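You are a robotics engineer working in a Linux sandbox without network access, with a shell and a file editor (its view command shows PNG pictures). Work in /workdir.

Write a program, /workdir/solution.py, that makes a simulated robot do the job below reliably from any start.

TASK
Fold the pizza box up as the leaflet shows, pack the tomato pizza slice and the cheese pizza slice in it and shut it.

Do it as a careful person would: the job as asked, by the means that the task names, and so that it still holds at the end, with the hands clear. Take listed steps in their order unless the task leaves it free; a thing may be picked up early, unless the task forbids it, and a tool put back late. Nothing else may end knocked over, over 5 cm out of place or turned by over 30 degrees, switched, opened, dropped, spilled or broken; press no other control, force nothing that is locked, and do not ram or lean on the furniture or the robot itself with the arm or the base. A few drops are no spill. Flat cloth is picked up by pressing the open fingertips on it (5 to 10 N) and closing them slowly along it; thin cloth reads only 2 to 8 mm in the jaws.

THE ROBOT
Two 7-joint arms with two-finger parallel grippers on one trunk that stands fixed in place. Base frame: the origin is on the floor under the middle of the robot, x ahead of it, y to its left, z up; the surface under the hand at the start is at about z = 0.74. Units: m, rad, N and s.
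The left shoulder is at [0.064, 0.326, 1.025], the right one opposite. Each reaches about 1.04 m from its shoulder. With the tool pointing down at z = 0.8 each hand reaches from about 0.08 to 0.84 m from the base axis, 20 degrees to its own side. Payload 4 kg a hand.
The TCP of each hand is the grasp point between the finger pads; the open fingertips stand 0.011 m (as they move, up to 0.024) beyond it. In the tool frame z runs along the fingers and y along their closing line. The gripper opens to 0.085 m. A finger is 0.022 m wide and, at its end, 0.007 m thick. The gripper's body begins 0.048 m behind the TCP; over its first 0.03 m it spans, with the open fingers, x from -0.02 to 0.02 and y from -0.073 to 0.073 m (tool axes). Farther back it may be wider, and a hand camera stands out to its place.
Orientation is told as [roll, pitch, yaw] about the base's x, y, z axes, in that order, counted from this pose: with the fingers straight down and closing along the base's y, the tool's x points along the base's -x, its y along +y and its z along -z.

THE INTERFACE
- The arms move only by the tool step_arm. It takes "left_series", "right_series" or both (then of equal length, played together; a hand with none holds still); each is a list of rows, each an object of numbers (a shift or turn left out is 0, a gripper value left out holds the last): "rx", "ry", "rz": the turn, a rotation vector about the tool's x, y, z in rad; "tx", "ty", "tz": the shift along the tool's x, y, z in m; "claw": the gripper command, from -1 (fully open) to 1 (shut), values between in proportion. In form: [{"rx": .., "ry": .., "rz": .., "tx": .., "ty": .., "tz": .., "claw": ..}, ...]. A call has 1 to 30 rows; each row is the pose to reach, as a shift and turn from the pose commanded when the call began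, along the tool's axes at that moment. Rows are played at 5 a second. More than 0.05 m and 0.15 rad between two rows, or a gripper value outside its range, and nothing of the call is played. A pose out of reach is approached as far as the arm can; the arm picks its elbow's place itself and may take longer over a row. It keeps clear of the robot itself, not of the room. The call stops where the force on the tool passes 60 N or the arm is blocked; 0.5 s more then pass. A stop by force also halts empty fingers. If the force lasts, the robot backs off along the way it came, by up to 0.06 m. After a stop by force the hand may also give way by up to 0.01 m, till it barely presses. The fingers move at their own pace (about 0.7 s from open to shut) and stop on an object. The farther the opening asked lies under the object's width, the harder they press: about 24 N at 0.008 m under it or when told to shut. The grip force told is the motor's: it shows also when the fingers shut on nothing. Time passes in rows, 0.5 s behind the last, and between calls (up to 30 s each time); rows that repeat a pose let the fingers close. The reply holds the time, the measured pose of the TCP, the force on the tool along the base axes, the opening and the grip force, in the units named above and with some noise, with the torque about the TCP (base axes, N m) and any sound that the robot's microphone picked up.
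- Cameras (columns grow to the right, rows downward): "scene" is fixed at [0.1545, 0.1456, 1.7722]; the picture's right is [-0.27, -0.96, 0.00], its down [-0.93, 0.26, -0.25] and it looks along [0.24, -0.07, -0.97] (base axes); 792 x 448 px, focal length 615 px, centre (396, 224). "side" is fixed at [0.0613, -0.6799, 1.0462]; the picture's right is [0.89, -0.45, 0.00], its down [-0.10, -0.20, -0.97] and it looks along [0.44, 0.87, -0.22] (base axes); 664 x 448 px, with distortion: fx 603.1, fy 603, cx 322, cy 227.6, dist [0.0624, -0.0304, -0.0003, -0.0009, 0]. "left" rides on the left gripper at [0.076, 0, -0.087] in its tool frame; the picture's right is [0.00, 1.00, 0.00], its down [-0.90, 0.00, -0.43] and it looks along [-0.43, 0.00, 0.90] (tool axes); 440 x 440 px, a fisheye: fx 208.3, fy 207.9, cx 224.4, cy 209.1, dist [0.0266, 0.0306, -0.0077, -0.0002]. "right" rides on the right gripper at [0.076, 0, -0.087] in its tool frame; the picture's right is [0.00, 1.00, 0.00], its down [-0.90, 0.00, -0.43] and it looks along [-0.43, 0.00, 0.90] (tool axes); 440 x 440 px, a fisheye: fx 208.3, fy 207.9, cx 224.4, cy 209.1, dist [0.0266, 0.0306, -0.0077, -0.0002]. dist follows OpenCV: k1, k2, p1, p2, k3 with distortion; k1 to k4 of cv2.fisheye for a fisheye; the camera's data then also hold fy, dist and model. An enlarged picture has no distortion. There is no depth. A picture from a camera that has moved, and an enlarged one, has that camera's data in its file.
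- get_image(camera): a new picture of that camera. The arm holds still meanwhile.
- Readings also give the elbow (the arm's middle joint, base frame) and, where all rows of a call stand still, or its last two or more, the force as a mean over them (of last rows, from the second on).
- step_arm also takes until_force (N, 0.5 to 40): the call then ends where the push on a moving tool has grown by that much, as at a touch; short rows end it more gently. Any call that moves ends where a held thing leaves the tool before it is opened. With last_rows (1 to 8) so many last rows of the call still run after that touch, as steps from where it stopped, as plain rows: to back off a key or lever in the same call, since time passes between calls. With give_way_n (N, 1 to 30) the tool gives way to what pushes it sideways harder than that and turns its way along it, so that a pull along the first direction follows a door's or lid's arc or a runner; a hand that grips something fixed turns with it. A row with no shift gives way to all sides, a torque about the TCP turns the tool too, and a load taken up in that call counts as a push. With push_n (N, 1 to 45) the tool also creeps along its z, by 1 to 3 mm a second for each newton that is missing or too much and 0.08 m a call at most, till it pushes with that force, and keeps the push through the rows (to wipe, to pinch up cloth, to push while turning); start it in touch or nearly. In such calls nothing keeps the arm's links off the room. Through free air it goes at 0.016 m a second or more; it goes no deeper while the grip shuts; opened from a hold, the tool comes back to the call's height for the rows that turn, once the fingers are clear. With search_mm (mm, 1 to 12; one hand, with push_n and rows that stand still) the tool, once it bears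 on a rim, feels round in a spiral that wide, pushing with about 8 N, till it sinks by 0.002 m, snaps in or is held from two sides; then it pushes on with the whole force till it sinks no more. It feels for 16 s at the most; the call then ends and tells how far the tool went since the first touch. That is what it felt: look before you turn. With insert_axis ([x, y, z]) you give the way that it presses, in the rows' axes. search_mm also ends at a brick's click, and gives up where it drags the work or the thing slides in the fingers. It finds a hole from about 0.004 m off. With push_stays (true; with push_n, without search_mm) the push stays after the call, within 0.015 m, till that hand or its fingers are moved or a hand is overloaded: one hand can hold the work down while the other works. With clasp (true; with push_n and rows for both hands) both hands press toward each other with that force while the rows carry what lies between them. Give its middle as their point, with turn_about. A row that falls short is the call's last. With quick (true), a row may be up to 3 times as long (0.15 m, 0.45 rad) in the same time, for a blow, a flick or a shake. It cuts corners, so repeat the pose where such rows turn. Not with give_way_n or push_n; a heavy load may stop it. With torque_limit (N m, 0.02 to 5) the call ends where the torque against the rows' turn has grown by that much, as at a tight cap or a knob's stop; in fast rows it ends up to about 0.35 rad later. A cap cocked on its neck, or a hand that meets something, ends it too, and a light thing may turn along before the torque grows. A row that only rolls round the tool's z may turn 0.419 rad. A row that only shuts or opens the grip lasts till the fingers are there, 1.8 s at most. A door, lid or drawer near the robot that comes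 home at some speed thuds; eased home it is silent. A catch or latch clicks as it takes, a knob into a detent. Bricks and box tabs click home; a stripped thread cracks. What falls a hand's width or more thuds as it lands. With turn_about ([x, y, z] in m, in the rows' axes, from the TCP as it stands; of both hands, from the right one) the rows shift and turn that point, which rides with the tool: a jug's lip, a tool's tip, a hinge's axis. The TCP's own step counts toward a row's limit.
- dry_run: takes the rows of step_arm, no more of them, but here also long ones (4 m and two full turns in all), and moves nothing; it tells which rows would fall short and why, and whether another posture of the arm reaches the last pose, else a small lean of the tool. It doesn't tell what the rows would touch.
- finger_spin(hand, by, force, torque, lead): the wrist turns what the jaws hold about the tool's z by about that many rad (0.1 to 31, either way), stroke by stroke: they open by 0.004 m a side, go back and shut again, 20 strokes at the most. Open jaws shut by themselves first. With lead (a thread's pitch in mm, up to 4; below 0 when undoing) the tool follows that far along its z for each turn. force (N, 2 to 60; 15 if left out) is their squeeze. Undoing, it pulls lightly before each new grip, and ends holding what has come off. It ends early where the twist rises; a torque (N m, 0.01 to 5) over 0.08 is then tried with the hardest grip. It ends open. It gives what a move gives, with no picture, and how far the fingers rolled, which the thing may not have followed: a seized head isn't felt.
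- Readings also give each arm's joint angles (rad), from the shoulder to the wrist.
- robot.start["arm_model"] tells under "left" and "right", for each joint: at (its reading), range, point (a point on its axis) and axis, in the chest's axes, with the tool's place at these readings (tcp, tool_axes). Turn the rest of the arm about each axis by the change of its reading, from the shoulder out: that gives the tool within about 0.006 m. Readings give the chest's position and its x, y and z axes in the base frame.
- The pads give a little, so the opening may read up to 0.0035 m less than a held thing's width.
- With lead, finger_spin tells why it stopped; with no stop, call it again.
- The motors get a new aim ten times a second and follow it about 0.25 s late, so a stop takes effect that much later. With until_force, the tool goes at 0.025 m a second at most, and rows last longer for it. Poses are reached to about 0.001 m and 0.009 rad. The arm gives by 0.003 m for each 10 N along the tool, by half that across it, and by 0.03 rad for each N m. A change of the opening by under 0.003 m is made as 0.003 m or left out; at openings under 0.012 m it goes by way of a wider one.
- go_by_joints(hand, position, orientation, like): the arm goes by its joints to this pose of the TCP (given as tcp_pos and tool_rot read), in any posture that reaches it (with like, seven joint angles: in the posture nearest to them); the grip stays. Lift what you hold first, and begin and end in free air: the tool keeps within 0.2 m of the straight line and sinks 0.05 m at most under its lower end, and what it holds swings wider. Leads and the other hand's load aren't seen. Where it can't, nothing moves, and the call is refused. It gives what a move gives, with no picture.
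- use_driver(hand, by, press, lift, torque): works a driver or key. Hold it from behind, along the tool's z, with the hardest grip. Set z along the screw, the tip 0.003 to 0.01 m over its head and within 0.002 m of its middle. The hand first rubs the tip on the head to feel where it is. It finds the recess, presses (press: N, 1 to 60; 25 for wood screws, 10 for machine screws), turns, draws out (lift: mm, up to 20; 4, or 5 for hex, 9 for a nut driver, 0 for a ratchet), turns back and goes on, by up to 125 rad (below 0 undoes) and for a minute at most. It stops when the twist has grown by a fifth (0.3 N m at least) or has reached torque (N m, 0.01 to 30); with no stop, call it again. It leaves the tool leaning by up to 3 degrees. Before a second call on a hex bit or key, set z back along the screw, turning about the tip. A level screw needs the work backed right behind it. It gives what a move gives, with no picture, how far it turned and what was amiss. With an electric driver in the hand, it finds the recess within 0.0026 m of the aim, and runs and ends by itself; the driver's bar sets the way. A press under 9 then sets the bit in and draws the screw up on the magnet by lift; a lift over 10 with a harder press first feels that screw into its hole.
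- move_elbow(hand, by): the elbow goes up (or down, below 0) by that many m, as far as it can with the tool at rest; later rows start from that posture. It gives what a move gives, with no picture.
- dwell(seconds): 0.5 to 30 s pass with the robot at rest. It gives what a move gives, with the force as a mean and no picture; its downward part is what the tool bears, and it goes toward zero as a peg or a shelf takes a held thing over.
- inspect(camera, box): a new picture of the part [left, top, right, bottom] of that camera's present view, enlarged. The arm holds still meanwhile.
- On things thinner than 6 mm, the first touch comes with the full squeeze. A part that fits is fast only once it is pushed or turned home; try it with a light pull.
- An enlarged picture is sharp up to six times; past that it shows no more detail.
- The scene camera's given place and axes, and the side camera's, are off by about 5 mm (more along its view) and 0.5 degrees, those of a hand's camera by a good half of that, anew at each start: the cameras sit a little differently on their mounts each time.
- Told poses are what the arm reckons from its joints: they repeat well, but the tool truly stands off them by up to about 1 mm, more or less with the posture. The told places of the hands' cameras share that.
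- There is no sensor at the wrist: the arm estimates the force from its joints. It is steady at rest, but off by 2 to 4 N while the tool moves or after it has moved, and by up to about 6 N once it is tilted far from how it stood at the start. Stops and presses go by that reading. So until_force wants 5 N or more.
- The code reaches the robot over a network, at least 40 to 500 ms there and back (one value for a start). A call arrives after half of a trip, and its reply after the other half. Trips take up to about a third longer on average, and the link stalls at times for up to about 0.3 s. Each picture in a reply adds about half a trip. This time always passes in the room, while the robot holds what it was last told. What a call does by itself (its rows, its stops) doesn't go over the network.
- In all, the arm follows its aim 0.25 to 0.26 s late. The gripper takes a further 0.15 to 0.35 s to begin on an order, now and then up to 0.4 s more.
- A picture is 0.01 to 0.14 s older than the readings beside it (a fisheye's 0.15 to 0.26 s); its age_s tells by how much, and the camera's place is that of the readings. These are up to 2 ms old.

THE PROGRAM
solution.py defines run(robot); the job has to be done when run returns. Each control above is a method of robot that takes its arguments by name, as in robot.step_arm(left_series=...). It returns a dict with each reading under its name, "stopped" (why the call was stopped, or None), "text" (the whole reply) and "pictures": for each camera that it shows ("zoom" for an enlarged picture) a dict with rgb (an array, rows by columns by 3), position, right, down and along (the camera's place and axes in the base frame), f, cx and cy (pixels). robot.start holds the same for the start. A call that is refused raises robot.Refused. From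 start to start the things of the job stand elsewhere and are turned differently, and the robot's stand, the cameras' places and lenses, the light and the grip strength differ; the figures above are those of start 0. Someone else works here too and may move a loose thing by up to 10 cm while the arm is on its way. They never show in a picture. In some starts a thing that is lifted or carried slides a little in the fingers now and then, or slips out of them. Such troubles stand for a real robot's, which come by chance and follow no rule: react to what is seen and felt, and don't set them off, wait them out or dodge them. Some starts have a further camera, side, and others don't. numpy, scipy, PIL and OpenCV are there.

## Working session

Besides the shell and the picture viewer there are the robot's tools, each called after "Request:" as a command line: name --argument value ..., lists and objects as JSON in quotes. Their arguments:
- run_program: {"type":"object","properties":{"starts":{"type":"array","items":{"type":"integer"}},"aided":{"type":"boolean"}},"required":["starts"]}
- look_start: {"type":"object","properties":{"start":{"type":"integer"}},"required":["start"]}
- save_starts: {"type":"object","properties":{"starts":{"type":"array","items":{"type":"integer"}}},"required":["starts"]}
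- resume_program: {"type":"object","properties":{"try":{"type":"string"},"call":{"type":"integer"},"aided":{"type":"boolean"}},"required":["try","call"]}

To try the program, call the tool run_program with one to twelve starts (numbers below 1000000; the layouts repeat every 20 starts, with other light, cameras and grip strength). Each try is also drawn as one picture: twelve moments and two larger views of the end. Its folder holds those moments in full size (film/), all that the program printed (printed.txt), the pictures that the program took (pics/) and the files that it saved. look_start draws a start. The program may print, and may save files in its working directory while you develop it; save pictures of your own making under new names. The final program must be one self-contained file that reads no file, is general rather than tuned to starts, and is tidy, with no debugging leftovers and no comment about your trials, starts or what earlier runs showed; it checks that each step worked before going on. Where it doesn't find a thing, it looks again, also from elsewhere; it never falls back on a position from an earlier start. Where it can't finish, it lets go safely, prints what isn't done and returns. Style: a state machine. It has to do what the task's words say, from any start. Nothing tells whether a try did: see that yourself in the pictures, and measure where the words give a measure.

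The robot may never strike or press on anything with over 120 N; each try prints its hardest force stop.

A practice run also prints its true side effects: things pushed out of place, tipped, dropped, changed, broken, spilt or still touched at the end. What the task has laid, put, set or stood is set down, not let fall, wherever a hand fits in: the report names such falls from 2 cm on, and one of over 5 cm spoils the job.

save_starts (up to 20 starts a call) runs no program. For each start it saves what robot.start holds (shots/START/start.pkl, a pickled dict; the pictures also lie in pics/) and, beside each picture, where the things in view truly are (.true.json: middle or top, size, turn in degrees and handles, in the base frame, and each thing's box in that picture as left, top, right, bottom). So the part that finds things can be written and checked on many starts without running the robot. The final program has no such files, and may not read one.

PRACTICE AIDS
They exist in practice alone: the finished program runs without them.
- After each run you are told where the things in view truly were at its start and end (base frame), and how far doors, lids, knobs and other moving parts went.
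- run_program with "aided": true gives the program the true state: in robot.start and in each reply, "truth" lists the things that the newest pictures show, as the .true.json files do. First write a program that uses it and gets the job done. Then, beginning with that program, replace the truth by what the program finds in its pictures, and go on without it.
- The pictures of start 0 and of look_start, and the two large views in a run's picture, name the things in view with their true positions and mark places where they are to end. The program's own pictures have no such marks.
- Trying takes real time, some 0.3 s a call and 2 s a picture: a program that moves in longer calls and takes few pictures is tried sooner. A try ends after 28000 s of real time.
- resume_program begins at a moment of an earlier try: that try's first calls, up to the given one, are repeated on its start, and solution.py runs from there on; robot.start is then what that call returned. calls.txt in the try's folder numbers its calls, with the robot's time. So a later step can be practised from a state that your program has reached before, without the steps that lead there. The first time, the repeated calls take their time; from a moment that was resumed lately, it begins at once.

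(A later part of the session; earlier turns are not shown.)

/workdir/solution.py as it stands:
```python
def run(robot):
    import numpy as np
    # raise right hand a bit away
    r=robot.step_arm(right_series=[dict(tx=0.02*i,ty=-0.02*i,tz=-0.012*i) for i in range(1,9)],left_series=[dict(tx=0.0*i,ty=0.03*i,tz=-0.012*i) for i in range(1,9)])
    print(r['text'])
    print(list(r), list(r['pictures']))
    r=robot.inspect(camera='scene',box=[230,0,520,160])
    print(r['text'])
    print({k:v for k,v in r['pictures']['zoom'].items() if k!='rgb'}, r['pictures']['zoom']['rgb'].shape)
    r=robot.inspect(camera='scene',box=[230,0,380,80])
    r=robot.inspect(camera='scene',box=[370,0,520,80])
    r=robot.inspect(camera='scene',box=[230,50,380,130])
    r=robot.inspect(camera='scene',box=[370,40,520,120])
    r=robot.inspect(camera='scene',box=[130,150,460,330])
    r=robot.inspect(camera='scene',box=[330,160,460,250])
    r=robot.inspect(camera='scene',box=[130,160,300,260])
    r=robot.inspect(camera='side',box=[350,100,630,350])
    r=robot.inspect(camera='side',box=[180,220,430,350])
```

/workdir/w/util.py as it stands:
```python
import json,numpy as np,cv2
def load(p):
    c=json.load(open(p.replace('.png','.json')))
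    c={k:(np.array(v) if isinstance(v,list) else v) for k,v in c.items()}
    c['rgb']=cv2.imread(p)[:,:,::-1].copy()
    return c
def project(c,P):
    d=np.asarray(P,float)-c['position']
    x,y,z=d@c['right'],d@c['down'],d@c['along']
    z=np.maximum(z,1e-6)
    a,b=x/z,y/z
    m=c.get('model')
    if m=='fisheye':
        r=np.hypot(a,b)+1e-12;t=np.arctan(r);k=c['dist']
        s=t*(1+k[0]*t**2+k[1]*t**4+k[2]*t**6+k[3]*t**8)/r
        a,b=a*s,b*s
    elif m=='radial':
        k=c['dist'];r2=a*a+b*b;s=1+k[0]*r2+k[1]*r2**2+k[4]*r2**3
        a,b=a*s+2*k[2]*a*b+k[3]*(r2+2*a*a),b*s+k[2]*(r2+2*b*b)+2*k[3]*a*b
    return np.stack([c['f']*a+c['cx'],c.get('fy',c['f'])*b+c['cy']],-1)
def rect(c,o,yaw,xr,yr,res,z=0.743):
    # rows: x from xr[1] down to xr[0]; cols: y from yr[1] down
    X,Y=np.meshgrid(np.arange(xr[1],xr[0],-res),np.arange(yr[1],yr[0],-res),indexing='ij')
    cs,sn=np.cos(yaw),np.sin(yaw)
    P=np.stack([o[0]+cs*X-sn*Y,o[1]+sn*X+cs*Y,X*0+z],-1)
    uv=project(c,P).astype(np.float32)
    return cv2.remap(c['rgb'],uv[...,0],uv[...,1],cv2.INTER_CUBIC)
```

View /workdir/w/a.png

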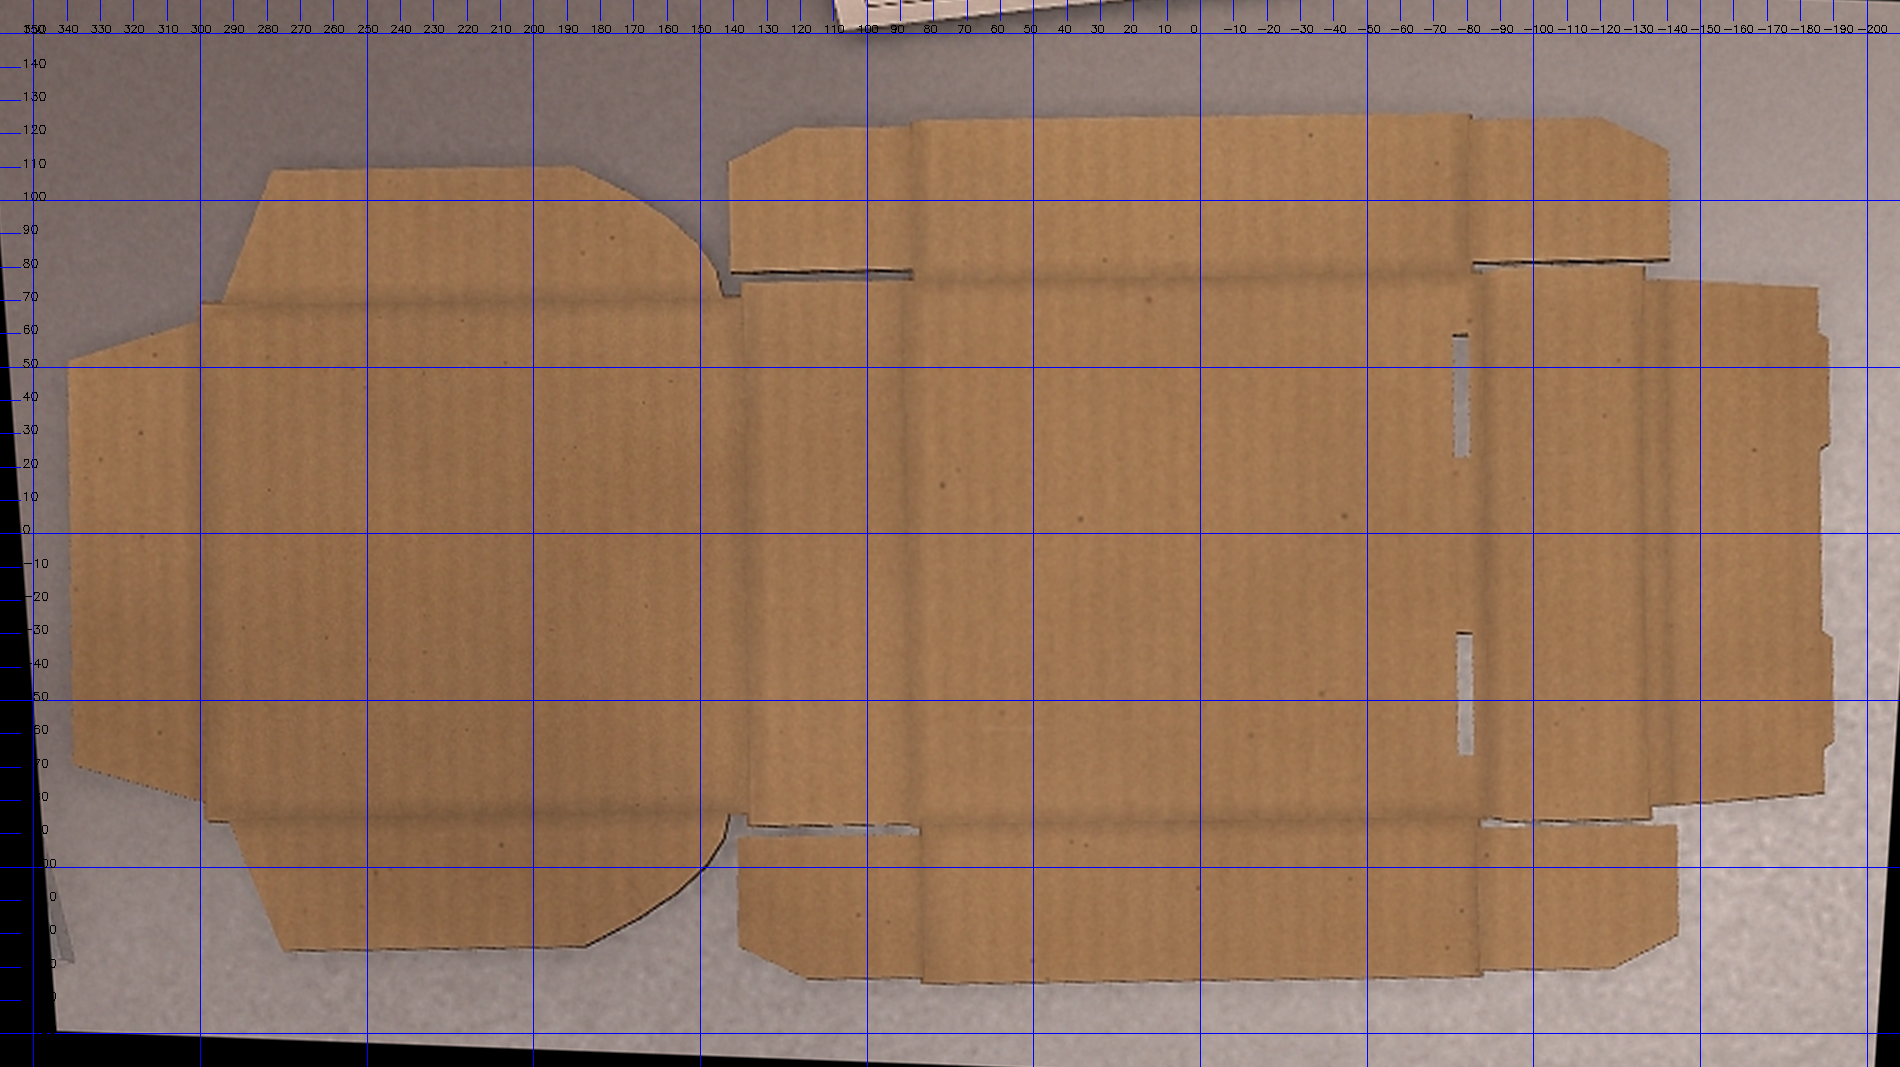

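```bash
cd /workdir
python3 -c "
import pickle,numpy as np
for s in range(20):
    d=pickle.load(open(f'shots/{s}/start.pkl','rb'))
    print(s,d['left_joint angles'],d['right_joint angles'], [np.round(d['arm_model'][h]['axis'][k],1)[2].item() for h in ('left','right') for k in (0,6)],d['arm_model']['left']['point'][0])
"
```

```text
0 [2.381, -0.798, 1.415, 1.571, 0.792, 1.682, 2.224] [0.124, 0.607, -0.586, 1.23, 0.326, 1.396, 2.461] [-1.0, -1.0, 1.0, 1.0] [0.06, 0.33, -0.1284]
1 [-0.124, 0.44, -0.618, 1.391, 0.253, 1.389, 2.648] [-0.136, 0.318, -0.775, 1.484, 0.223, 1.429, 2.498] [-1.0, -1.0, 1.0, 1.0] [0.06, 0.33, -0.1284]
2 [-0.188, 0.45, -0.689, 1.433, 0.286, 1.361, 2.634] [-0.747, 0.606, -1.457, 1.531, 0.606, 1.539, 2.435] [-1.0, -1.0, 1.0, 1.0] [0.06, 0.33, -0.1284]
3 [0.571, 0.443, 1.065, 1.443, -0.386, 1.48, -2.655] [0.152, 0.569, -0.485, 1.253, 0.258, 1.377, 2.524] [-1.0, -1.0, 1.0, 1.0] [0.06, 0.33, -0.1284]
4 [-0.271, 0.468, -0.724, 1.599, 0.326, 1.199, 2.621] [-0.199, 0.543, -0.873, 1.347, 0.41, 1.436, 2.487] [-1.0, -1.0, 1.0, 1.0] [0.06, 0.33, -0.1284]
5 [0.67, 0.522, 1.173, 1.538, -0.482, 1.403, -2.604] [0.14, 0.644, -0.578, 1.29, 0.347, 1.307, 2.426] [-1.0, -1.0, 1.0, 1.0] [0.06, 0.33, -0.1284]
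6 [-0.328, 0.414, -0.721, 1.602, 0.284, 1.236, 2.697] [-0.178, 0.527, -0.82, 1.36, 0.382, 1.415, 2.512] [-1.0, -1.0, 1.0, 1.0] [0.06, 0.33, -0.1284]
7 [0.007, 0.318, -0.611, 1.484, 0.183, 1.4, 2.515] [-0.429, 0.578, -1.094, 1.511, 0.52, 1.368, 2.438] [-1.0, -1.0, 1.0, 1.0] [0.06, 0.33, -0.1284]
8 [-0.759, 0.6, -1.311, 1.487, 0.581, 1.494, 2.592] [0.349, 0.414, -0.333, 1.393, 0.134, 1.356, 2.457] [-1.0, -1.0, 1.0, 1.0] [0.06, 0.33, -0.1284]
9 [-0.15, 0.447, -0.628, 1.454, 0.265, 1.326, 2.644] [-0.267, 0.497, -0.888, 1.356, 0.382, 1.463, 2.541] [-1.0, -1.0, 1.0, 1.0] [0.06, 0.33, -0.1284]
10 [0.649, 0.611, 1.061, 1.463, -0.532, 1.377, -2.707] [-0.054, 0.565, -0.714, 1.354, 0.367, 1.353, 2.484] [-1.0, -1.0, 1.0, 1.0] [0.06, 0.33, -0.1284]
11 [-0.408, 0.62, -1.194, 1.407, 0.572, 1.489, 2.382] [-0.215, 0.578, -0.846, 1.491, 0.443, 1.272, 2.459] [-1.0, -1.0, 1.0, 1.0] [0.06, 0.33, -0.1284]
12 [-0.157, 0.555, -0.862, 1.304, 0.415, 1.464, 2.471] [-0.194, 0.522, -0.82, 1.381, 0.379, 1.398, 2.519] [-1.0, -1.0, 1.0, 1.0] [0.06, 0.33, -0.1284]
13 [-0.778, 0.691, -1.29, 1.475, 0.663, 1.468, 2.628] [0.248, 0.377, -0.44, 1.318, 0.157, 1.482, 2.468] [-1.0, -1.0, 1.0, 1.0] [0.06, 0.33, -0.1284]
14 [-0.318, 0.415, -0.785, 1.452, 0.293, 1.395, 2.665] [-0.452, 0.621, -0.998, 1.539, 0.536, 1.278, 2.522] [-1.0, -1.0, 1.0, 1.0] [0.06, 0.33, -0.1284]
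15 [2.405, -0.792, 1.422, 1.541, 0.791, 1.696, 2.224] [0.4, 0.41, -0.281, 1.323, 0.112, 1.422, 2.468] [-1.0, -1.0, 1.0, 1.0] [0.06, 0.33, -0.1284]
16 [0.553, 0.454, 0.904, 1.515, -0.361, 1.347, -2.759] [-0.152, 0.529, -0.81, 1.319, 0.377, 1.445, 2.51] [-1.0, -1.0, 1.0, 1.0] [0.06, 0.33, -0.1284]
17 [-0.073, 0.319, -0.705, 1.484, 0.208, 1.415, 2.499] [-0.286, 0.284, -0.874, 1.531, 0.218, 1.428, 2.541] [-1.0, -1.0, 1.0, 1.0] [0.06, 0.33, -0.1284]
18 [0.572, 0.504, 1.044, 1.588, -0.447, 1.309, -2.606] [0.391, 0.412, -0.307, 1.264, 0.12, 1.484, 2.457] [-1.0, -1.0, 1.0, 1.0] [0.06, 0.33, -0.1284]
19 [0.627, 0.511, 1.143, 1.428, -0.463, 1.491, -2.639] [0.164, 0.405, -0.539, 1.459, 0.211, 1.335, 2.424] [-1.0, -1.0, 1.0, 1.0] [0.06, 0.33, -0.1284]
```

```bash
cd /workdir; python3 -c "
import pickle,numpy as np,cv2
ims=[]
for s in [1,5,9,14]:
    d=pickle.load(open(f'shots/{s}/start.pkl','rb'))
    p=d['pictures']['side']; print(p['position'],p['along'],p['f'])
    ims.append(p['rgb'])
cv2.imwrite('w/a.png',np.vstack([np.hstack(ims[:2]),np.hstack(ims[2:])])[:,:,::-1])
for s in range(20):
    d=pickle.load(open(f'shots/{s}/start.pkl','rb'))
    p=d['pictures']['side']; print(s,p['position'],p['along'],p['f'], d['pictures']['left']['f'])
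"
```

```text
[0.0276 0.8869 1.1002] [ 0.4931 -0.8081 -0.3222] 537.4
[-0.0935  1.3107  1.1599] [ 0.4492 -0.8578 -0.25  ] 603.1
[ 0.0922 -0.6765  1.1196] [ 0.4271  0.8595 -0.2809] 603.1
[-0.0724  1.1749  1.197 ] [ 0.42   -0.8616 -0.285 ] 603.1
0 [ 0.0613 -0.6799  1.0462] [ 0.4357  0.872  -0.2233] 603.1 208.3
1 [0.0276 0.8869 1.1002] [ 0.4931 -0.8081 -0.3222] 537.4 208.3
2 [ 0.1654 -0.6971  1.2335] [ 0.3654  0.8198 -0.4409] 578.3 208.3
3 [0.3227 1.0354 1.1322] [ 0.0991 -0.9284 -0.3583] 535.9 208.3
4 [-0.016   0.8591  1.0839] [ 0.5515 -0.7708 -0.3191] 558.9 208.3
5 [-0.0935  1.3107  1.1599] [ 0.4492 -0.8578 -0.25  ] 603.1 208.3
6 [0.1356 0.9823 1.1285] [ 0.3631 -0.866  -0.3438] 557.0 208.3
7 [ 0.3326 -0.7987  1.0824] [ 0.0923  0.9648 -0.2462] 603.1 208.3
8 [0.0467 0.9626 1.1009] [ 0.425  -0.8485 -0.3152] 551.6 208.3
9 [ 0.0922 -0.6765  1.1196] [ 0.4271  0.8595 -0.2809] 603.1 208.3
10 [ 0.1037 -0.6695  1.1392] [ 0.4039  0.8546 -0.3264] 603.1 208.3
11 [ 0.1607 -1.0218  1.3681] [ 0.2199  0.8875 -0.4049] 603.1 208.3
12 [0.1285 0.8909 1.2329] [ 0.3884 -0.7822 -0.4872] 476.5 208.3
13 [-0.0555  0.9382  1.0732] [ 0.5222 -0.8013 -0.2921] 536.5 208.3
14 [-0.0724  1.1749  1.197 ] [ 0.42   -0.8616 -0.285 ] 603.1 208.3
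15 [-0.2329 -0.3527  1.0518] [ 0.7778  0.5991 -0.1897] 603.1 208.3
16 [0.0654 0.9772 1.1413] [ 0.4124 -0.841  -0.3503] 573.9 208.3
17 [ 0.2872 -0.712   1.1692] [ 0.0778  0.928  -0.3644] 603.1 208.3
18 [-0.1329  0.8143  1.1353] [ 0.659  -0.6694 -0.3429] 578.9 208.3
19 [0.1708 0.9471 1.1202] [ 0.2738 -0.8961 -0.3494] 530.9 208.3
```

View /workdir/w/a.png

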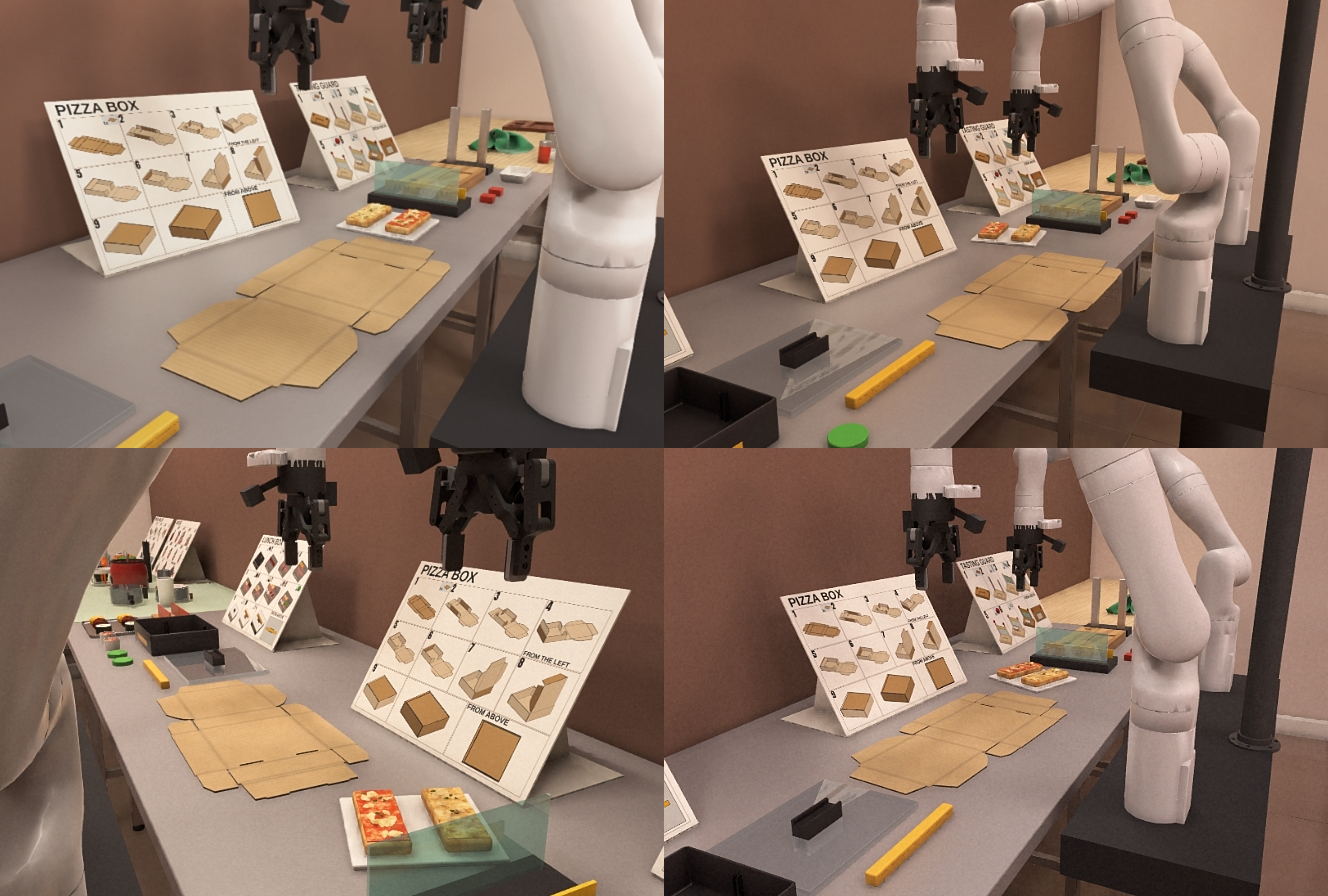

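```bash
cd /workdir; cat > w/lib.py <<'E'
import numpy as np
import cv2
from scipy.spatial.transform import Rotation as Rot
np.set_printoptions(precision=4, suppress=True, linewidth=200)
DOWN = np.diag([-1.0, 1.0, -1.0])
D = np.radians

def rx(a): return Rot.from_euler('x', a, degrees=True).as_matrix()
def ry(a): return Rot.from_euler('y', a, degrees=True).as_matrix()
def rz(a): return Rot.from_euler('z', a, degrees=True).as_matrix()
def rv(R): return Rot.from_matrix(R).as_rotvec()
def rm(v): return Rot.from_rotvec(v).as_matrix()

class Kin:
    def __init__(s, model, chest, axes):
        A = np.array(axes).T
        s.at = np.array(model['at']); s.lim = np.array(model['range'])
        s.pt = np.array(model['point']) @ A.T + chest
        s.ax = np.array(model['axis']) @ A.T
        s.ax /= np.linalg.norm(s.ax, axis=1)[:, None]
        s.p0 = A @ model['tcp'] + chest
        s.R0 = Rot.from_matrix(A @ np.array(model['tool_axes']).T).as_matrix()
    def fk(s, q):
        R = np.eye(3); t = np.zeros(3); pts = []; axs = []
        for i in range(7):
            pts.append(R @ s.pt[i] + t); axs.append(R @ s.ax[i])
            r = cv2.Rodrigues(s.ax[i] * (q[i] - s.at[i]))[0]
            t = R @ (s.pt[i] - r @ s.pt[i]) + t; R = R @ r
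        return R @ s.p0 + t, R @ s.R0, np.array(pts), np.array(axs)
    def ik(s, p, R, q, n=60, margin=0.05):
        q = np.array(q, float)
        for _ in range(n):
            pp, RR, pts, axs = s.fk(q)
            e = np.r_[p - pp, 0.3 * cv2.Rodrigues(R @ RR.T)[0].ravel()]
            if np.linalg.norm(e) < 1e-4: break
            J = np.vstack([np.cross(axs, pp - pts).T, 0.3 * axs.T])
            dq = J.T @ np.linalg.solve(J @ J.T + 1e-4 * np.eye(6), e)
            q = np.clip(q + dq * min(1, 0.4 / np.abs(dq).max()), s.lim[:, 0] + margin, s.lim[:, 1] - margin)
        return q, np.linalg.norm(e)

class Hand:
    def __init__(s, bot, name):
        s.bot, s.name = bot, name
        s.claw = 1 - 2 * min(1, bot.r[name + '_opening'] / 0.085)
        s.sync()
    def sync(s): s.p, s.R = s.pos, s.rot
    @property
    def pos(s): return np.array(s.bot.r[s.name + '_tcp_pos'])
    @property
    def rot(s): return Rot.from_euler('xyz', s.bot.r[s.name + '_tool_rot']).as_matrix() @ DOWN
    @property
    def force(s): return np.array(s.bot.r[s.name + '_wrist_force'])
    @property
    def q(s): return np.array(s.bot.r[s.name + '_joint angles'])
    @property
    def opening(s): return s.bot.r[s.name + '_opening']

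def densify(p, R, claw, way, v, w):
    out = []
    for item in way:
        p1, R1 = np.array(item[0], float), item[1]
        c1 = item[2] if len(item) > 2 else claw
        r = rv(R.T @ R1)
        n = max(1, int(np.ceil(max(np.linalg.norm(p1 - p) / v, np.linalg.norm(r) / w) - 1e-9)))
        out += [(p + (p1 - p) * k / n, R @ rm(r * k / n), c1) for k in range(1, n + 1)]
        p, R, claw = p1, R1, c1
    return out

class Bot:
    def __init__(s, robot):
        s.robot = robot; s.r = robot.start
        s.L, s.Rr = Hand(s, 'left'), Hand(s, 'right')
    def take(s, r):
        if 'left_tcp_pos' in r: s.r = r
        return r
    def play(s, ways, v=0.04, w=0.13, hold=0, **opts):
        rows = {h: densify(h.p, h.R, h.claw, way, v, w) for h, way in ways.items()}
        n = max(len(x) for x in rows.values()) + hold
        for h in rows: rows[h] += [rows[h][-1]] * (n - len(rows[h]))
        for i in range(0, n, 30):
            args = {}
            for h, x in rows.items():
                ser = []
                for p, R, c in x[i:i + 30]:
                    t = h.R.T @ (p - h.p); r = rv(h.R.T @ R)
                    ser.append(dict(zip(('tx', 'ty', 'tz', 'rx', 'ry', 'rz', 'claw'), map(float, (*t, *r, c)))))
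                args[h.name + '_series'] = ser
            r = s.take(s.robot.step_arm(**args, **opts))
            for h, x in rows.items():
                h.p, h.R, h.claw = x[i:i + 30][-1]
            if r['stopped'] or 'push_n' in opts:
                for h in rows: h.sync()
                if r['stopped']: return r['stopped']
        return None
    def go(s, h, *way, **k): return s.play({h: way}, **k)
    def joints(s, h, p, R, like=None):
        a = dict(hand=h.name, position=[float(x) for x in p], orientation=[float(x) for x in Rot.from_matrix(R @ DOWN).as_euler('xyz')])
        if like is not None: a['like'] = [float(x) for x in like]
        r = s.take(s.robot.go_by_joints(**a)); h.p, h.R = np.array(p), R
        return r
    # ---- dev only
    def log(s, tag, *hs):
        print(f'[{s.r["time"]:.0f}s] {tag}', s.r.get('stopped') or '')
        for h in hs:
            print(f'   {h.name[0]} tip', np.round(s.F.tip(h), 1), 'err', np.round((h.pos - h.p) @ s.F.R * 1000, 1), f'{np.linalg.norm(rv(h.R.T@h.rot)):.3f}', 'F', np.round(h.force @ s.F.R, 1), f'op {h.opening*1000:.1f} q', np.round(h.q, 1))
    def truth(s, cams=('scene',), show=True):
        T = {}
        for c in cams:
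            r = s.robot.get_image(camera=c)
            for e in r.get('truth', []): T[e['name']] = e
        if show:
            b = T.get('pizza box')
            print('   TRUTH', (b['centre'], b['yaw'], b['tilt']) if b else None, {n[10:]: round(e['now']) for n, e in T.items() if 'now' in e and n.startswith('pizza box')})
        return T
    def zoom(s, cam, P, size):
        c = s.robot.start['pictures'][cam] if cam in s.robot.start.get('pictures', {}) else CAMS[cam]
        d = s.F.w(P) - c['position']; z = d @ c['along']
        u, v = c['f'] * (d @ c['right']) / z + c['cx'], c['f'] * (d @ c['down']) / z + c['cy']
        a = c['f'] * size / 1000 / z / 2; H, W = c['rgb'].shape[:2]
        return s.robot.inspect(camera=cam, box=[int(max(0, u - a)), int(max(0, v - a * H / W)), int(min(W, u + a)), int(min(H, v + a * H / W))])

TIP = 24.0
class Frame:
    """box frame in mm, z = 0 on the table"""
    def __init__(s, x, y, yaw, z=0.74):
        s.o = np.array([x, y, z]); s.R = rz(yaw); s.yaw = yaw
    def w(s, P): return s.o + s.R @ np.array(P, float) / 1000
    def b(s, p): return (np.array(p) - s.o) @ s.R * 1000
    def tip(s, h): return s.b(h.pos + h.rot[:, 2] * TIP / 1000)
    def pose(s, P, R, *claw):
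        Rw = s.R @ R
        return (s.w(P) - Rw[:, 2] * TIP / 1000, Rw, *claw)

def tool(yaw=0, lx=0, ly=0):
    """fingers down; the wrist leans toward +X by lx and toward +Y by ly degrees"""
    n = np.array([np.tan(D(lx)), np.tan(D(ly)), 1]); n /= np.linalg.norm(n)
    a = np.cross([0, 0, 1], n); k = np.linalg.norm(a)
    return (rm(a / k * np.arcsin(k)) if k > 1e-9 else np.eye(3)) @ rz(yaw) @ DOWN
E
cat > w/e1.py <<'E'
def run(robot):
    b = Bot(robot); L, R = b.L, b.Rr
    F = b.F = Frame(0.409, 0.178, 0)
    Rh = tool(0, -10, -25); Rl = tool(0, 5, 10)
    b.play({R: [F.pose([-30, -40, 150], Rh, 1), F.pose([-30, -40, 15], Rh, 1)], L: [F.pose([160, 60, 250], tool(), 1)]})
    b.log('above', L, R)
    b.go(R, F.pose([-30, -40, -10], Rh), v=0.002, until_force=6); b.log('touch', R)
    print(b.r['text'])
    b.go(R, (R.p, R.R), hold=5, push_n=20, push_stays=True); b.log('push', R)
    print(b.r['text'])
    Rl = tool(0)
    b.go(L, F.pose([160, 60, 12], Rl)); b.log('above', L, R)
    b.go(L, F.pose([160, 60, -10], Rl), v=0.002, until_force=6); b.log('touch', L, R)
    z0 = F.tip(L)[2]
    b.go(L, (L.p, L.R), hold=3); b.log('still', L, R)
    b.go(L, F.pose([160, 60, z0 + 5], Rl), hold=2); b.log('up', L, R)
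    b.zoom('side', [150, 60, 40], 200)
    b.go(L, F.pose([146, 60, z0 + 2], Rl), hold=2); b.log('near', L, R)
    b.go(L, F.pose([130, 60, z0 + 2], Rl), v=0.002, until_force=6); b.log('edge', L, R)
    b.zoom('side', [130, 60, 10], 100)
    x0 = F.tip(L)[0]
    for a in (10, 20, 40):
        b.go(L, *[F.pose([x0 - 48 * (1 - np.cos(D(t))) - 0.3, 60, z0 + 2 + 48 * np.sin(D(t))], Rl) for t in np.linspace(a / 2 if a > 10 else 0, a, 6)[1:]], hold=2); b.log(f'arc {a}', L, R)
        b.truth(('side',))
    b.zoom('side', [130, 60, 30], 200)
E
cat > mk.sh <<'E'
#!/bin/bash
cat /workdir/w/lib.py /workdir/w/$1.py > /workdir/solution.py && python3 -m py_compile /workdir/solution.py
E
chmod +x mk.sh; ./mk.sh e1
```

```text
(no output)
```

Request:
run_program --starts '[1]' --aided true

```text
start 1: the program ran to its end; ended at 24 s after 18 calls; force stops 0; side effects: carry is still touched; picture: runs/003_start1/film.png
truly, at the start (base frame, m): pizza box middle [0.409, 0.178, 0.741], turned 0.0 degrees; tomato pizza slice middle [0.425, -0.104, 0.757], turned 1.0 degrees; pizza box inside top [0.409, 0.18, 0.743], turned 0.0 degrees; cheese pizza slice middle [0.513, -0.103, 0.757], turned 1.0 degrees; clear pane middle [0.473, -0.25, 0.794], turned 0.0 degrees; pizza box right side middle [0.515, 0.177, 0.741], turned to 0.0 degrees (shut 90.0, open 0.0); pizza box right back ear middle [0.516, 0.288, 0.741], turned to 0.0 degrees (shut 90.0, open 0.0); pizza box back wall middle [0.41, 0.289, 0.741], turned to -0.0 degrees (shut 90.0, open 0.0); pizza box right front ear middle [0.514, 0.065, 0.741], turned to -0.0 degrees (shut 90.0, open 0.0); pizza board middle [0.469, -0.103, 0.744], turned -89.0 degrees; pizza box front wall middle [0.408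, 0.068, 0.741], turned to -0.0 degrees (shut 90.0, open 0.0); yellow sign middle [0.473, -0.31, 0.765], turned 0.0 degrees; pane holder middle [0.473, -0.28, 0.752], turned 0.0 degrees; leaflet middle [0.783, 0.156, 0.873], turned -104.0 degrees; pizza box wall top middle [0.408, 0.04, 0.741], turned to 0.0 degrees (shut 90.0, open 0.0); pizza box right lid wing middle [0.507, 0.397, 0.741], turned to 0.0 degrees (shut 90.0, open 0.0)
truly, at the end (base frame, m): pizza box middle [0.41, 0.184, 0.741], turned 1.0 degrees; tomato pizza slice middle [0.425, -0.104, 0.757], turned 1.0 degrees; pizza box inside top [0.41, 0.186, 0.743], turned 1.0 degrees; cheese pizza slice middle [0.513, -0.103, 0.757], turned 1.0 degrees; pizza box front wall middle [0.411, 0.074, 0.741], turned to 0.0 degrees (shut 90.0, open 0.0); pizza box right side middle [0.516, 0.185, 0.741], turned to -0.0 degrees (shut 90.0, open 0.0); pizza box right back ear middle [0.515, 0.296, 0.742], turned to 0.0 degrees (shut 90.0, open 0.0); pizza box left side middle [0.305, 0.183, 0.741], turned to 0.0 degrees (shut 90.0, open 0.0); pizza box wall top middle [0.412, 0.046, 0.742], turned to -0.0 degrees (shut 90.0, open 0.0); pizza box left front ear middle [0.306, 0.071, 0.742], turned to 0.0 degrees (shut 90.0, open 0.0); pizza box inner wall middle [0.412, 0.019, 0.742], turned to -0.0 degrees (shut 90.0, open 0.0); pizza box back wall middle [0.409, 0.295, 0.742], turned to 0.0 degrees (shut 90.0, open 0.0); pizza box right front ear middle [0.517, 0.073, 0.742], turned to 0.0 degrees (shut 90.0, open 0.0); pizza box right lid wing middle [0.504, 0.405, 0.742], turned to 0.0 degrees (shut 90.0, open 0.0); pizza box left back ear middle [0.304, 0.294, 0.742], turned to 0.0 degrees (shut 90.0,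 open 0.0); pizza box lid middle [0.408, 0.401, 0.742], turned to -0.0 degrees (shut 90.0, open 0.0)
truly, parts that move: pizza box right side turns from 90 (shut) to 0 (open) degrees: 0 at the start, 0 to 0 on the way, -0 at the end; pizza box right back ear turns from 90 (shut) to 0 (open) degrees: 0 at the start, 0 to 0 on the way, 0 at the end; pizza box back wall turns from 90 (shut) to 0 (open) degrees: -0 at the start, -0 to -0 on the way, 0 at the end; pizza box right front ear turns from 90 (shut) to 0 (open) degrees: -0 at the start, -0 to -0 on the way, 0 at the end; pizza box front wall turns from 90 (shut) to 0 (open) degrees: -0 at the start, -0 to -0 on the way, 0 at the end; pizza box wall top turns from 90 (shut) to 0 (open) degrees: 0 at the start, 0 to 0 on the way, -0 at the end; pizza box right lid wing turns from 90 (shut) to 0 (open) degrees: 0 at the start, 0 to 0 on the way, 0 at the end; pizza box left side turns from 90 (shut) to 0 (open) degrees: 0 at the start, 0 to 0 on the way, 0 at the end
 ] 0.000 F [-1.8 -4.2 18.7] op 0.0 q [ 0.7  0.8 -0.2  1.9  0.6  0.   1.7]
[14s] up 
   l tip [159.6  60.5   4.9] err [-0.5  0.5 -0. ] 0.003 F [-0.9  0.3 -1.8] op 0.0 q [-0.1  0.9 -0.5  1.6  0.5  0.8  2.6]
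   r tip [-28.4 -35.2   5. ] err [0.2 0.8 0.1] 0.000 F [-1.7 -4.1 18.7] op 0.0 q [ 0.7  0.8 -0.2  1.9  0.6  0.   1.7]
[16s] near 
   l tip [146.   61.1   2.2] err [-0.1  1.1  0.3] 0.003 F [-1.3  0.1 -2.4] op 0.0 q [-0.1  0.9 -0.5  1.6  0.5  0.8  2.5]
   r tip [-28.3 -35.1   5. ] err [0.3 0.9 0.1] 0.001 F [-2.5 -4.6 20. ] op 0.0 q [ 0.7  0.8 -0.2  1.9  0.6  0.   1.7]
[18s] edge stopped in row 6 (left hand): the force on the tool changed by as much as was asked; the commanded pose now lies on the row's line, as far along as the tool got
   l tip [140.1  60.3   3. ] err [0. 0. 0.] 0.000 F [-0.7  0.3  2.4] op 0.0 q [-0.1  0.9 -0.5  1.7  0.5  0.8  2.5]
   r tip [-28.6 -34.1   5. ] err [0.  1.9 0.1] 0.004 F [-3.3 -3.5 20. ] op 0.0 q [ 0.7  0.8 -0.2  1.9  0.6  0.   1.7]
[20s] arc 10 
   l tip [139.9  60.3   8.8] err [ 0.7  0.3 -1.4] 0.003 F [ 1.3  0.3 -0.3] op 0.0 q [-0.1  0.8 -0.5  1.7  0.5  0.8  2.5]
   r tip [-28.5 -34.    5. ] err [0.1 2.  0.1] 0.003 F [-3.3 -3.3 19.7] op 0.0 q [ 0.7  0.8 -0.2  1.9  0.6  0.   1.7]
   TRUTH ([0.41, 0.184, 0.741], 1.0, 0) {'right side': 0, 'front wall': 0, 'right back ear': 0, 'left side': 0, 'wall top': 0, 'left front ear': 0, 'inner wall': 0, 'back wall': 0, 'right front ear': 0, 'right lid wing': 0, 'left back ear': 0, 'lid': 0}
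[22s] arc 20 
   l tip [137.5  60.6  17.1] err [ 0.5  0.6 -1.2] 0.003 F [-2.2 -1.6 -2.3] op 0.0 q [-0.1  0.8 -0.5  1.7  0.5  0.8  2.5]
   r tip [-28.4 -33.9   5. ] err [0.2 2.1 0.1] 0.003 F [-3.2 -3.  19.7] op 0.0 q [ 0.7  0.8 -0.2  1.9  0.6  0.   1.7]
   TRUTH ([0.41, 0.184, 0.741], 1.0, 0) {'front wall': 0, 'right side': 0, 'right back ear': 0, 'left side': 0, 'wall top': 0, 'left front ear': 0, 'inner wall': 0, 'back wall': 0, 'right front ear': 0, 'right lid wing': 0, 'left back ear': 0, 'lid': 0}
[24s] arc 40 
   l tip [129.7  60.8  31.7] err [ 1.   0.8 -1.1] 0.003 F [-1.1  0.4 -0.7] op 0.0 q [-0.1  0.8 -0.5  1.7  0.5  0.8  2.5]
   r tip [-28.4 -33.8   5. ] err [0.2 2.2 0.1] 0.003 F [-3.1 -2.8 19.6] op 0.0 q [ 0.7  0.8 -0.2  1.9  0.6  0.   1.7]
   TRUTH ([0.41, 0.184, 0.741], 1.0, 0) {'front wall': 0, 'right side': 0, 'right back ear': 0, 'left side': 0, 'wall top': 0, 'left front ear': 0, 'inner wall': 0, 'back wall': 0, 'right front ear': 0, 'right lid wing': 0, 'left back ear': 0, 'lid': 0}
```

```bash
cd /workdir; grep -v -E "^(left|right|chest)" runs/003_start1/printed.txt | head -40; cat > w/mont.py <<'E'
import sys,glob,cv2,numpy as np,os
# usage: mont.py run pattern cols width [first last]
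run=sorted(glob.glob('/workdir/runs/*'))[-1] if sys.argv[1]=='-' else glob.glob(f'/workdir/runs/{sys.argv[1]}*')[0]
f=sorted(x for p in sys.argv[2].split(',') for x in glob.glob(f'{run}/pics/*{p}*.png'))
cols=int(sys.argv[3]);W=int(sys.argv[4])
if len(sys.argv)>5: f=eval('f['+sys.argv[5]+']')
ims=[]
for x in f:
    i=cv2.imread(x); i=cv2.resize(i,(W,int(i.shape[0]*W/i.shape[1])),interpolation=cv2.INTER_AREA)
    cv2.putText(i,os.path.basename(x)[:-4],(3,14),0,.5,(0,255,0),1); ims.append(i)
rows=[]
for k in range(0,len(ims),cols):
    g=ims[k:k+cols];H=max(i.shape[0] for i in g)
    r=np.zeros((H,W*cols,3),np.uint8)
    for j,i in enumerate(g): r[:i.shape[0],j*W:(j+1)*W]=i
    rows.append(r)
cv2.imwrite('/workdir/w/a.png',np.vstack(rows)); print(run,len(f))
E
python3 w/mont.py - zoom 3 560
```

```text
[3s] above 
   l tip [159.9  59.8 249.9] err [-0.1 -0.2 -0.1] 0.001 F [-0.3  1.3 -1.1] op 0.0 q [-0.1  0.6 -0.6  1.2  0.3  1.4  2.7]
   r tip [-30.1 -40.3  14.3] err [-0.  -0.3 -0.7] 0.003 F [2.7 0.5 0.3] op 0.0 q [ 0.7  0.8 -0.3  1.9  0.6  0.   1.7]
[6s] touch stopped in row 8 (right hand): the force on the tool changed by as much as was asked; the commanded pose now lies on the row's line, as far along as the tool got
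   r tip [-30.7 -39.8   6.3] err [0. 0. 0.] 0.000 F [2.  1.6 2.9] op 0.0 q [ 0.7  0.8 -0.2  1.9  0.6  0.   1.7]
time: 5.5
stopped in row 8 (right hand): the force on the tool changed by as much as was asked; the commanded pose now lies on the row's line, as far along as the tool got
[7s] push 
   r tip [-28.6 -36.    4.9] err [0. 0. 0.] 0.000 F [-2.2 -5.  19.1] op 0.0 q [ 0.7  0.8 -0.2  1.9  0.6  0.   1.7]
time: 7.3
[9s] above 
   l tip [160.8  59.1  12.5] err [ 0.7 -0.9  0.5] 0.003 F [-1.3  0.   0.1] op 0.0 q [-0.1  0.9 -0.5  1.6  0.5  0.8  2.6]
   r tip [-28.4 -35.7   4.9] err [0.2 0.3 0. ] 0.000 F [-2.1 -4.8 19.3] op 0.0 q [ 0.7  0.8 -0.2  1.9  0.6  0.   1.7]
[12s] touch stopped in row 9 (left hand): the force on the tool changed by as much as was asked; the commanded pose now lies on the row's line, as far along as the tool got
   l tip [160.3  59.   -0.1] err [0. 0. 0.] 0.000 F [-3.2 -1.6  0.7] op 0.0 q [-0.1  0.9 -0.5  1.6  0.5  0.8  2.6]
   r tip [-28.4 -35.5   4.9] err [0.2 0.5 0. ] 0.000 F [-1.9 -4.4 18.9] op 0.0 q [ 0.7  0.8 -0.2  1.9  0.6  0.   1.7]
[13s] still 
   l tip [160.4  59.1   0.1] err [0.  0.1 0.2] 0.002 F [-3.3 -1.6  0.7] op 0.0 q [-0.1  0.9 -0.5  1.6  0.5  0.8  2.6]
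   r tip [-28.3 -35.5   4.9] err [0.3 0.5 0. ] 0.000 F [-1.8 -4.2 18.7] op 0.0 q [ 0.7  0.8 -0.2  1.9  0.6  0.   1.7]
[14s] up 
   l tip [159.6  60.5   4.9] err [-0.5  0.5 -0. ] 0.003 F [-0.9  0.3 -1.8] op 0.0 q [-0.1  0.9 -0.5  1.6  0.5  0.8  2.6]
   r tip [-28.4 -35.2   5. ] err [0.2 0.8 0.1] 0.000 F [-1.7 -4.1 18.7] op 0.0 q [ 0.7  0.8 -0.2  1.9  0.6  0.   1.7]
[16s] near 
   l tip [146.   61.1   2.2] err [-0.1  1.1  0.3] 0.003 F [-1.3  0.1 -2.4] op 0.0 q [-0.1  0.9 -0.5  1.6  0.5  0.8  2.5]
   r tip [-28.3 -35.1   5. ] err [0.3 0.9 0.1] 0.001 F [-2.5 -4.6 20. ] op 0.0 q [ 0.7  0.8 -0.2  1.9  0.6  0.   1.7]
[18s] edge stopped in row 6 (left hand): the force on the tool changed by as much as was asked; the commanded pose now lies on the row's line, as far along as the tool got
   l tip [140.1  60.3   3. ] err [0. 0. 0.] 0.000 F [-0.7  0.3  2.4] op 0.0 q [-0.1  0.9 -0.5  1.7  0.5  0.8  2.5]
   r tip [-28.6 -34.1   5. ] err [0.  1.9 0.1] 0.004 F [-3.3 -3.5 20. ] op 0.0 q [ 0.7  0.8 -0.2  1.9  0.6  0.   1.7]
[20s] arc 10 
   l tip [139.9  60.3   8.8] err [ 0.7  0.3 -1.4] 0.003 F [ 1.3  0.3 -0.3] op 0.0 q [-0.1  0.8 -0.5  1.7  0.5  0.8  2.5]
   r tip [-28.5 -34.    5. ] err [0.1 2.  0.1] 0.003 F [-3.3 -3.3 19.7] op 0.0 q [ 0.7  0.8 -0.2  1.9  0.6  0.   1.7]
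   TRUTH ([0.41, 0.184, 0.741], 1.0, 0) {'right side': 0, 'front wall': 0, 'right back ear': 0, 'left side': 0, 'wall top': 0, 'left front ear': 0, 'inner wall': 0, 'back wall': 0, 'right front ear': 0, 'right lid wing': 0, 'left back ear': 0, 'lid': 0}
[22s] arc 20 
   l tip [137.5  60.6  17.1] err [ 0.5  0.6 -1.2] 0.003 F [-2.2 -1.6 -2.3] op 0.0 q [-0.1  0.8 -0.5  1.7  0.5  0.8  2.5]
   r tip [-28.4 -33.9   5. ] err [0.2 2.1 0.1] 0.003 F [-3.2 -3.  19.7] op 0.0 q [ 0.7  0.8 -0.2  1.9  0.6  0.   1.7]
   TRUTH ([0.41, 0.184, 0.741], 1.0, 0) {'front wall': 0, 'right side': 0, 'right back ear': 0, 'left side': 0, 'wall top': 0, 'left front ear': 0, 'inner wall': 0, 'back wall': 0, 'right front ear': 0, 'right lid wing': 0, 'left back ear': 0, 'lid': 0}
[24s] arc 40 
   l tip [129.7  60.8  31.7] err [ 1.   0.8 -1.1] 0.003 F [-1.1  0.4 -0.7] op 0.0 q [-0.1  0.8 -0.5  1.7  0.5  0.8  2.5]
   r tip [-28.4 -33.8   5. ] err [0.2 2.2 0.1] 0.003 F [-3.1 -2.8 19.6] op 0.0 q [ 0.7  0.8 -0.2  1.9  0.6  0.   1.7]
   TRUTH ([0.41, 0.184, 0.741], 1.0, 0) {'front wall': 0, 'right side': 0, 'right back ear': 0, 'left side': 0, 'wall top': 0, 'left front ear': 0, 'inner wall': 0, 'back wall': 0, 'right front ear': 0, 'right lid wing': 0, 'left back ear': 0, 'lid': 0}
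/workdir/runs/003_start1 3
```

View /workdir/w/a.png

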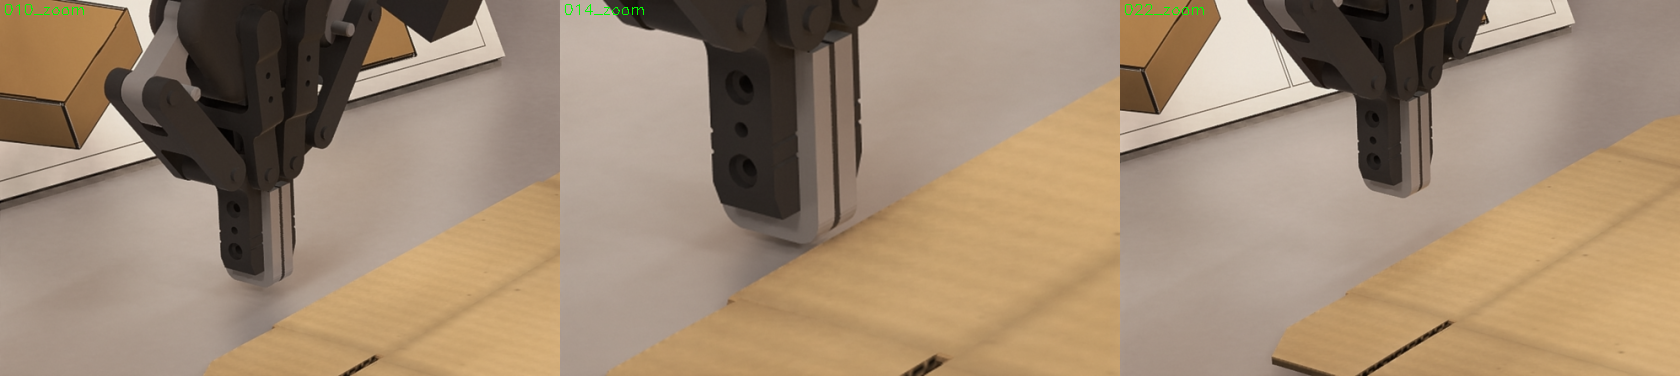

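```bash
cd /workdir; cat >> w/lib.py <<'E'

def claw(w): return float(np.clip(1 - 2 * w / 85.0, -1, 1))
def reach(w):
    """how far the fingertips stand beyond the TCP at this opening (mm)"""
    return float(np.interp(w, [0, 10, 20, 30, 40, 50, 60, 70, 85], [24, 24, 23.6, 22.9, 21.7, 20.1, 18.1, 15.6, 11]))
E
cat > w/e1.py <<'E'
def run(robot):
    b = Bot(robot); L, R = b.L, b.Rr
    F = b.F = Frame(0.409, 0.178, 0)
    Rh = tool(0, 0, -5)
    b.play({R: [F.pose([-40, -50, 150], Rh, 1), F.pose([-40, -50, 15], Rh, 1)], L: [F.pose([160, 60, 250], tool(90), 1)]})
    b.go(R, F.pose([-40, -50, -2], Rh), v=0.004, hold=3); b.log('hold', R)
    # tip length at several openings
    Rl = tool(90)
    for w in (0, 20, 40, 60, 85):
        b.go(L, F.pose([190, 60, 12], Rl, claw(w)), hold=3)
        b.go(L, F.pose([190, 60, reach(w) - 24 - 3], Rl), v=0.004, hold=3); b.log(f'w {w} {reach(w)}', L)
    b.go(L, F.pose([190, 60, 12], Rl, claw(0)), hold=3)
    # B closed, outer face
    b.go(L, F.pose([142, 60, 8], Rl)); b.go(L, F.pose([142, 60, 0], Rl), v=.003, hold=2); b.log('B down', L)
    b.go(L, F.pose([134, 60, 0], Rl), v=.003, hold=2); b.log('B in', L, R)
    b.zoom('side', [130, 60, 10], 100)
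    b.go(L, *[F.pose([134 - 48 * (1 - np.cos(D(t))), 60, 48 * np.sin(D(t))], Rl) for t in np.linspace(0, 15, 6)[1:]], hold=2); b.log('B arc', L, R)
    b.zoom('side', [130, 60, 10], 100)
    b.truth(('side',))
    b.go(L, F.pose([160, 60, 20], Rl, claw(30)), hold=3); b.truth(('side',))
    # A open, inner face
    Rl = tool(90, 12); w = 30
    def P(x, z):  # leading edge of the outer finger
        y = Rl[:, 1] * np.sign(Rl[0, 1])
        return F.pose(np.array([x, 60, z]) - y * w / 2 + Rl[:, 2] * (24 - reach(w)), Rl)
    b.go(L, P(136, 10)); b.go(L, P(136, 1.4), v=.003, hold=2); b.log('A down', L)
    b.go(L, P(127, 1.4), v=.003, hold=2); b.log('A in', L, R)
    b.zoom('side', [130, 60, 10], 100)
    b.go(L, *[P(127 - 48 * (1 - np.cos(D(t))), 1.4 + 48 * np.sin(D(t))) for t in np.linspace(0, 15, 6)[1:]], hold=2); b.log('A arc', L, R)
    b.zoom('side', [130, 60, 10], 100)
    b.truth(('side',))
E
./mk.sh e1
```

```text
(no output)
```

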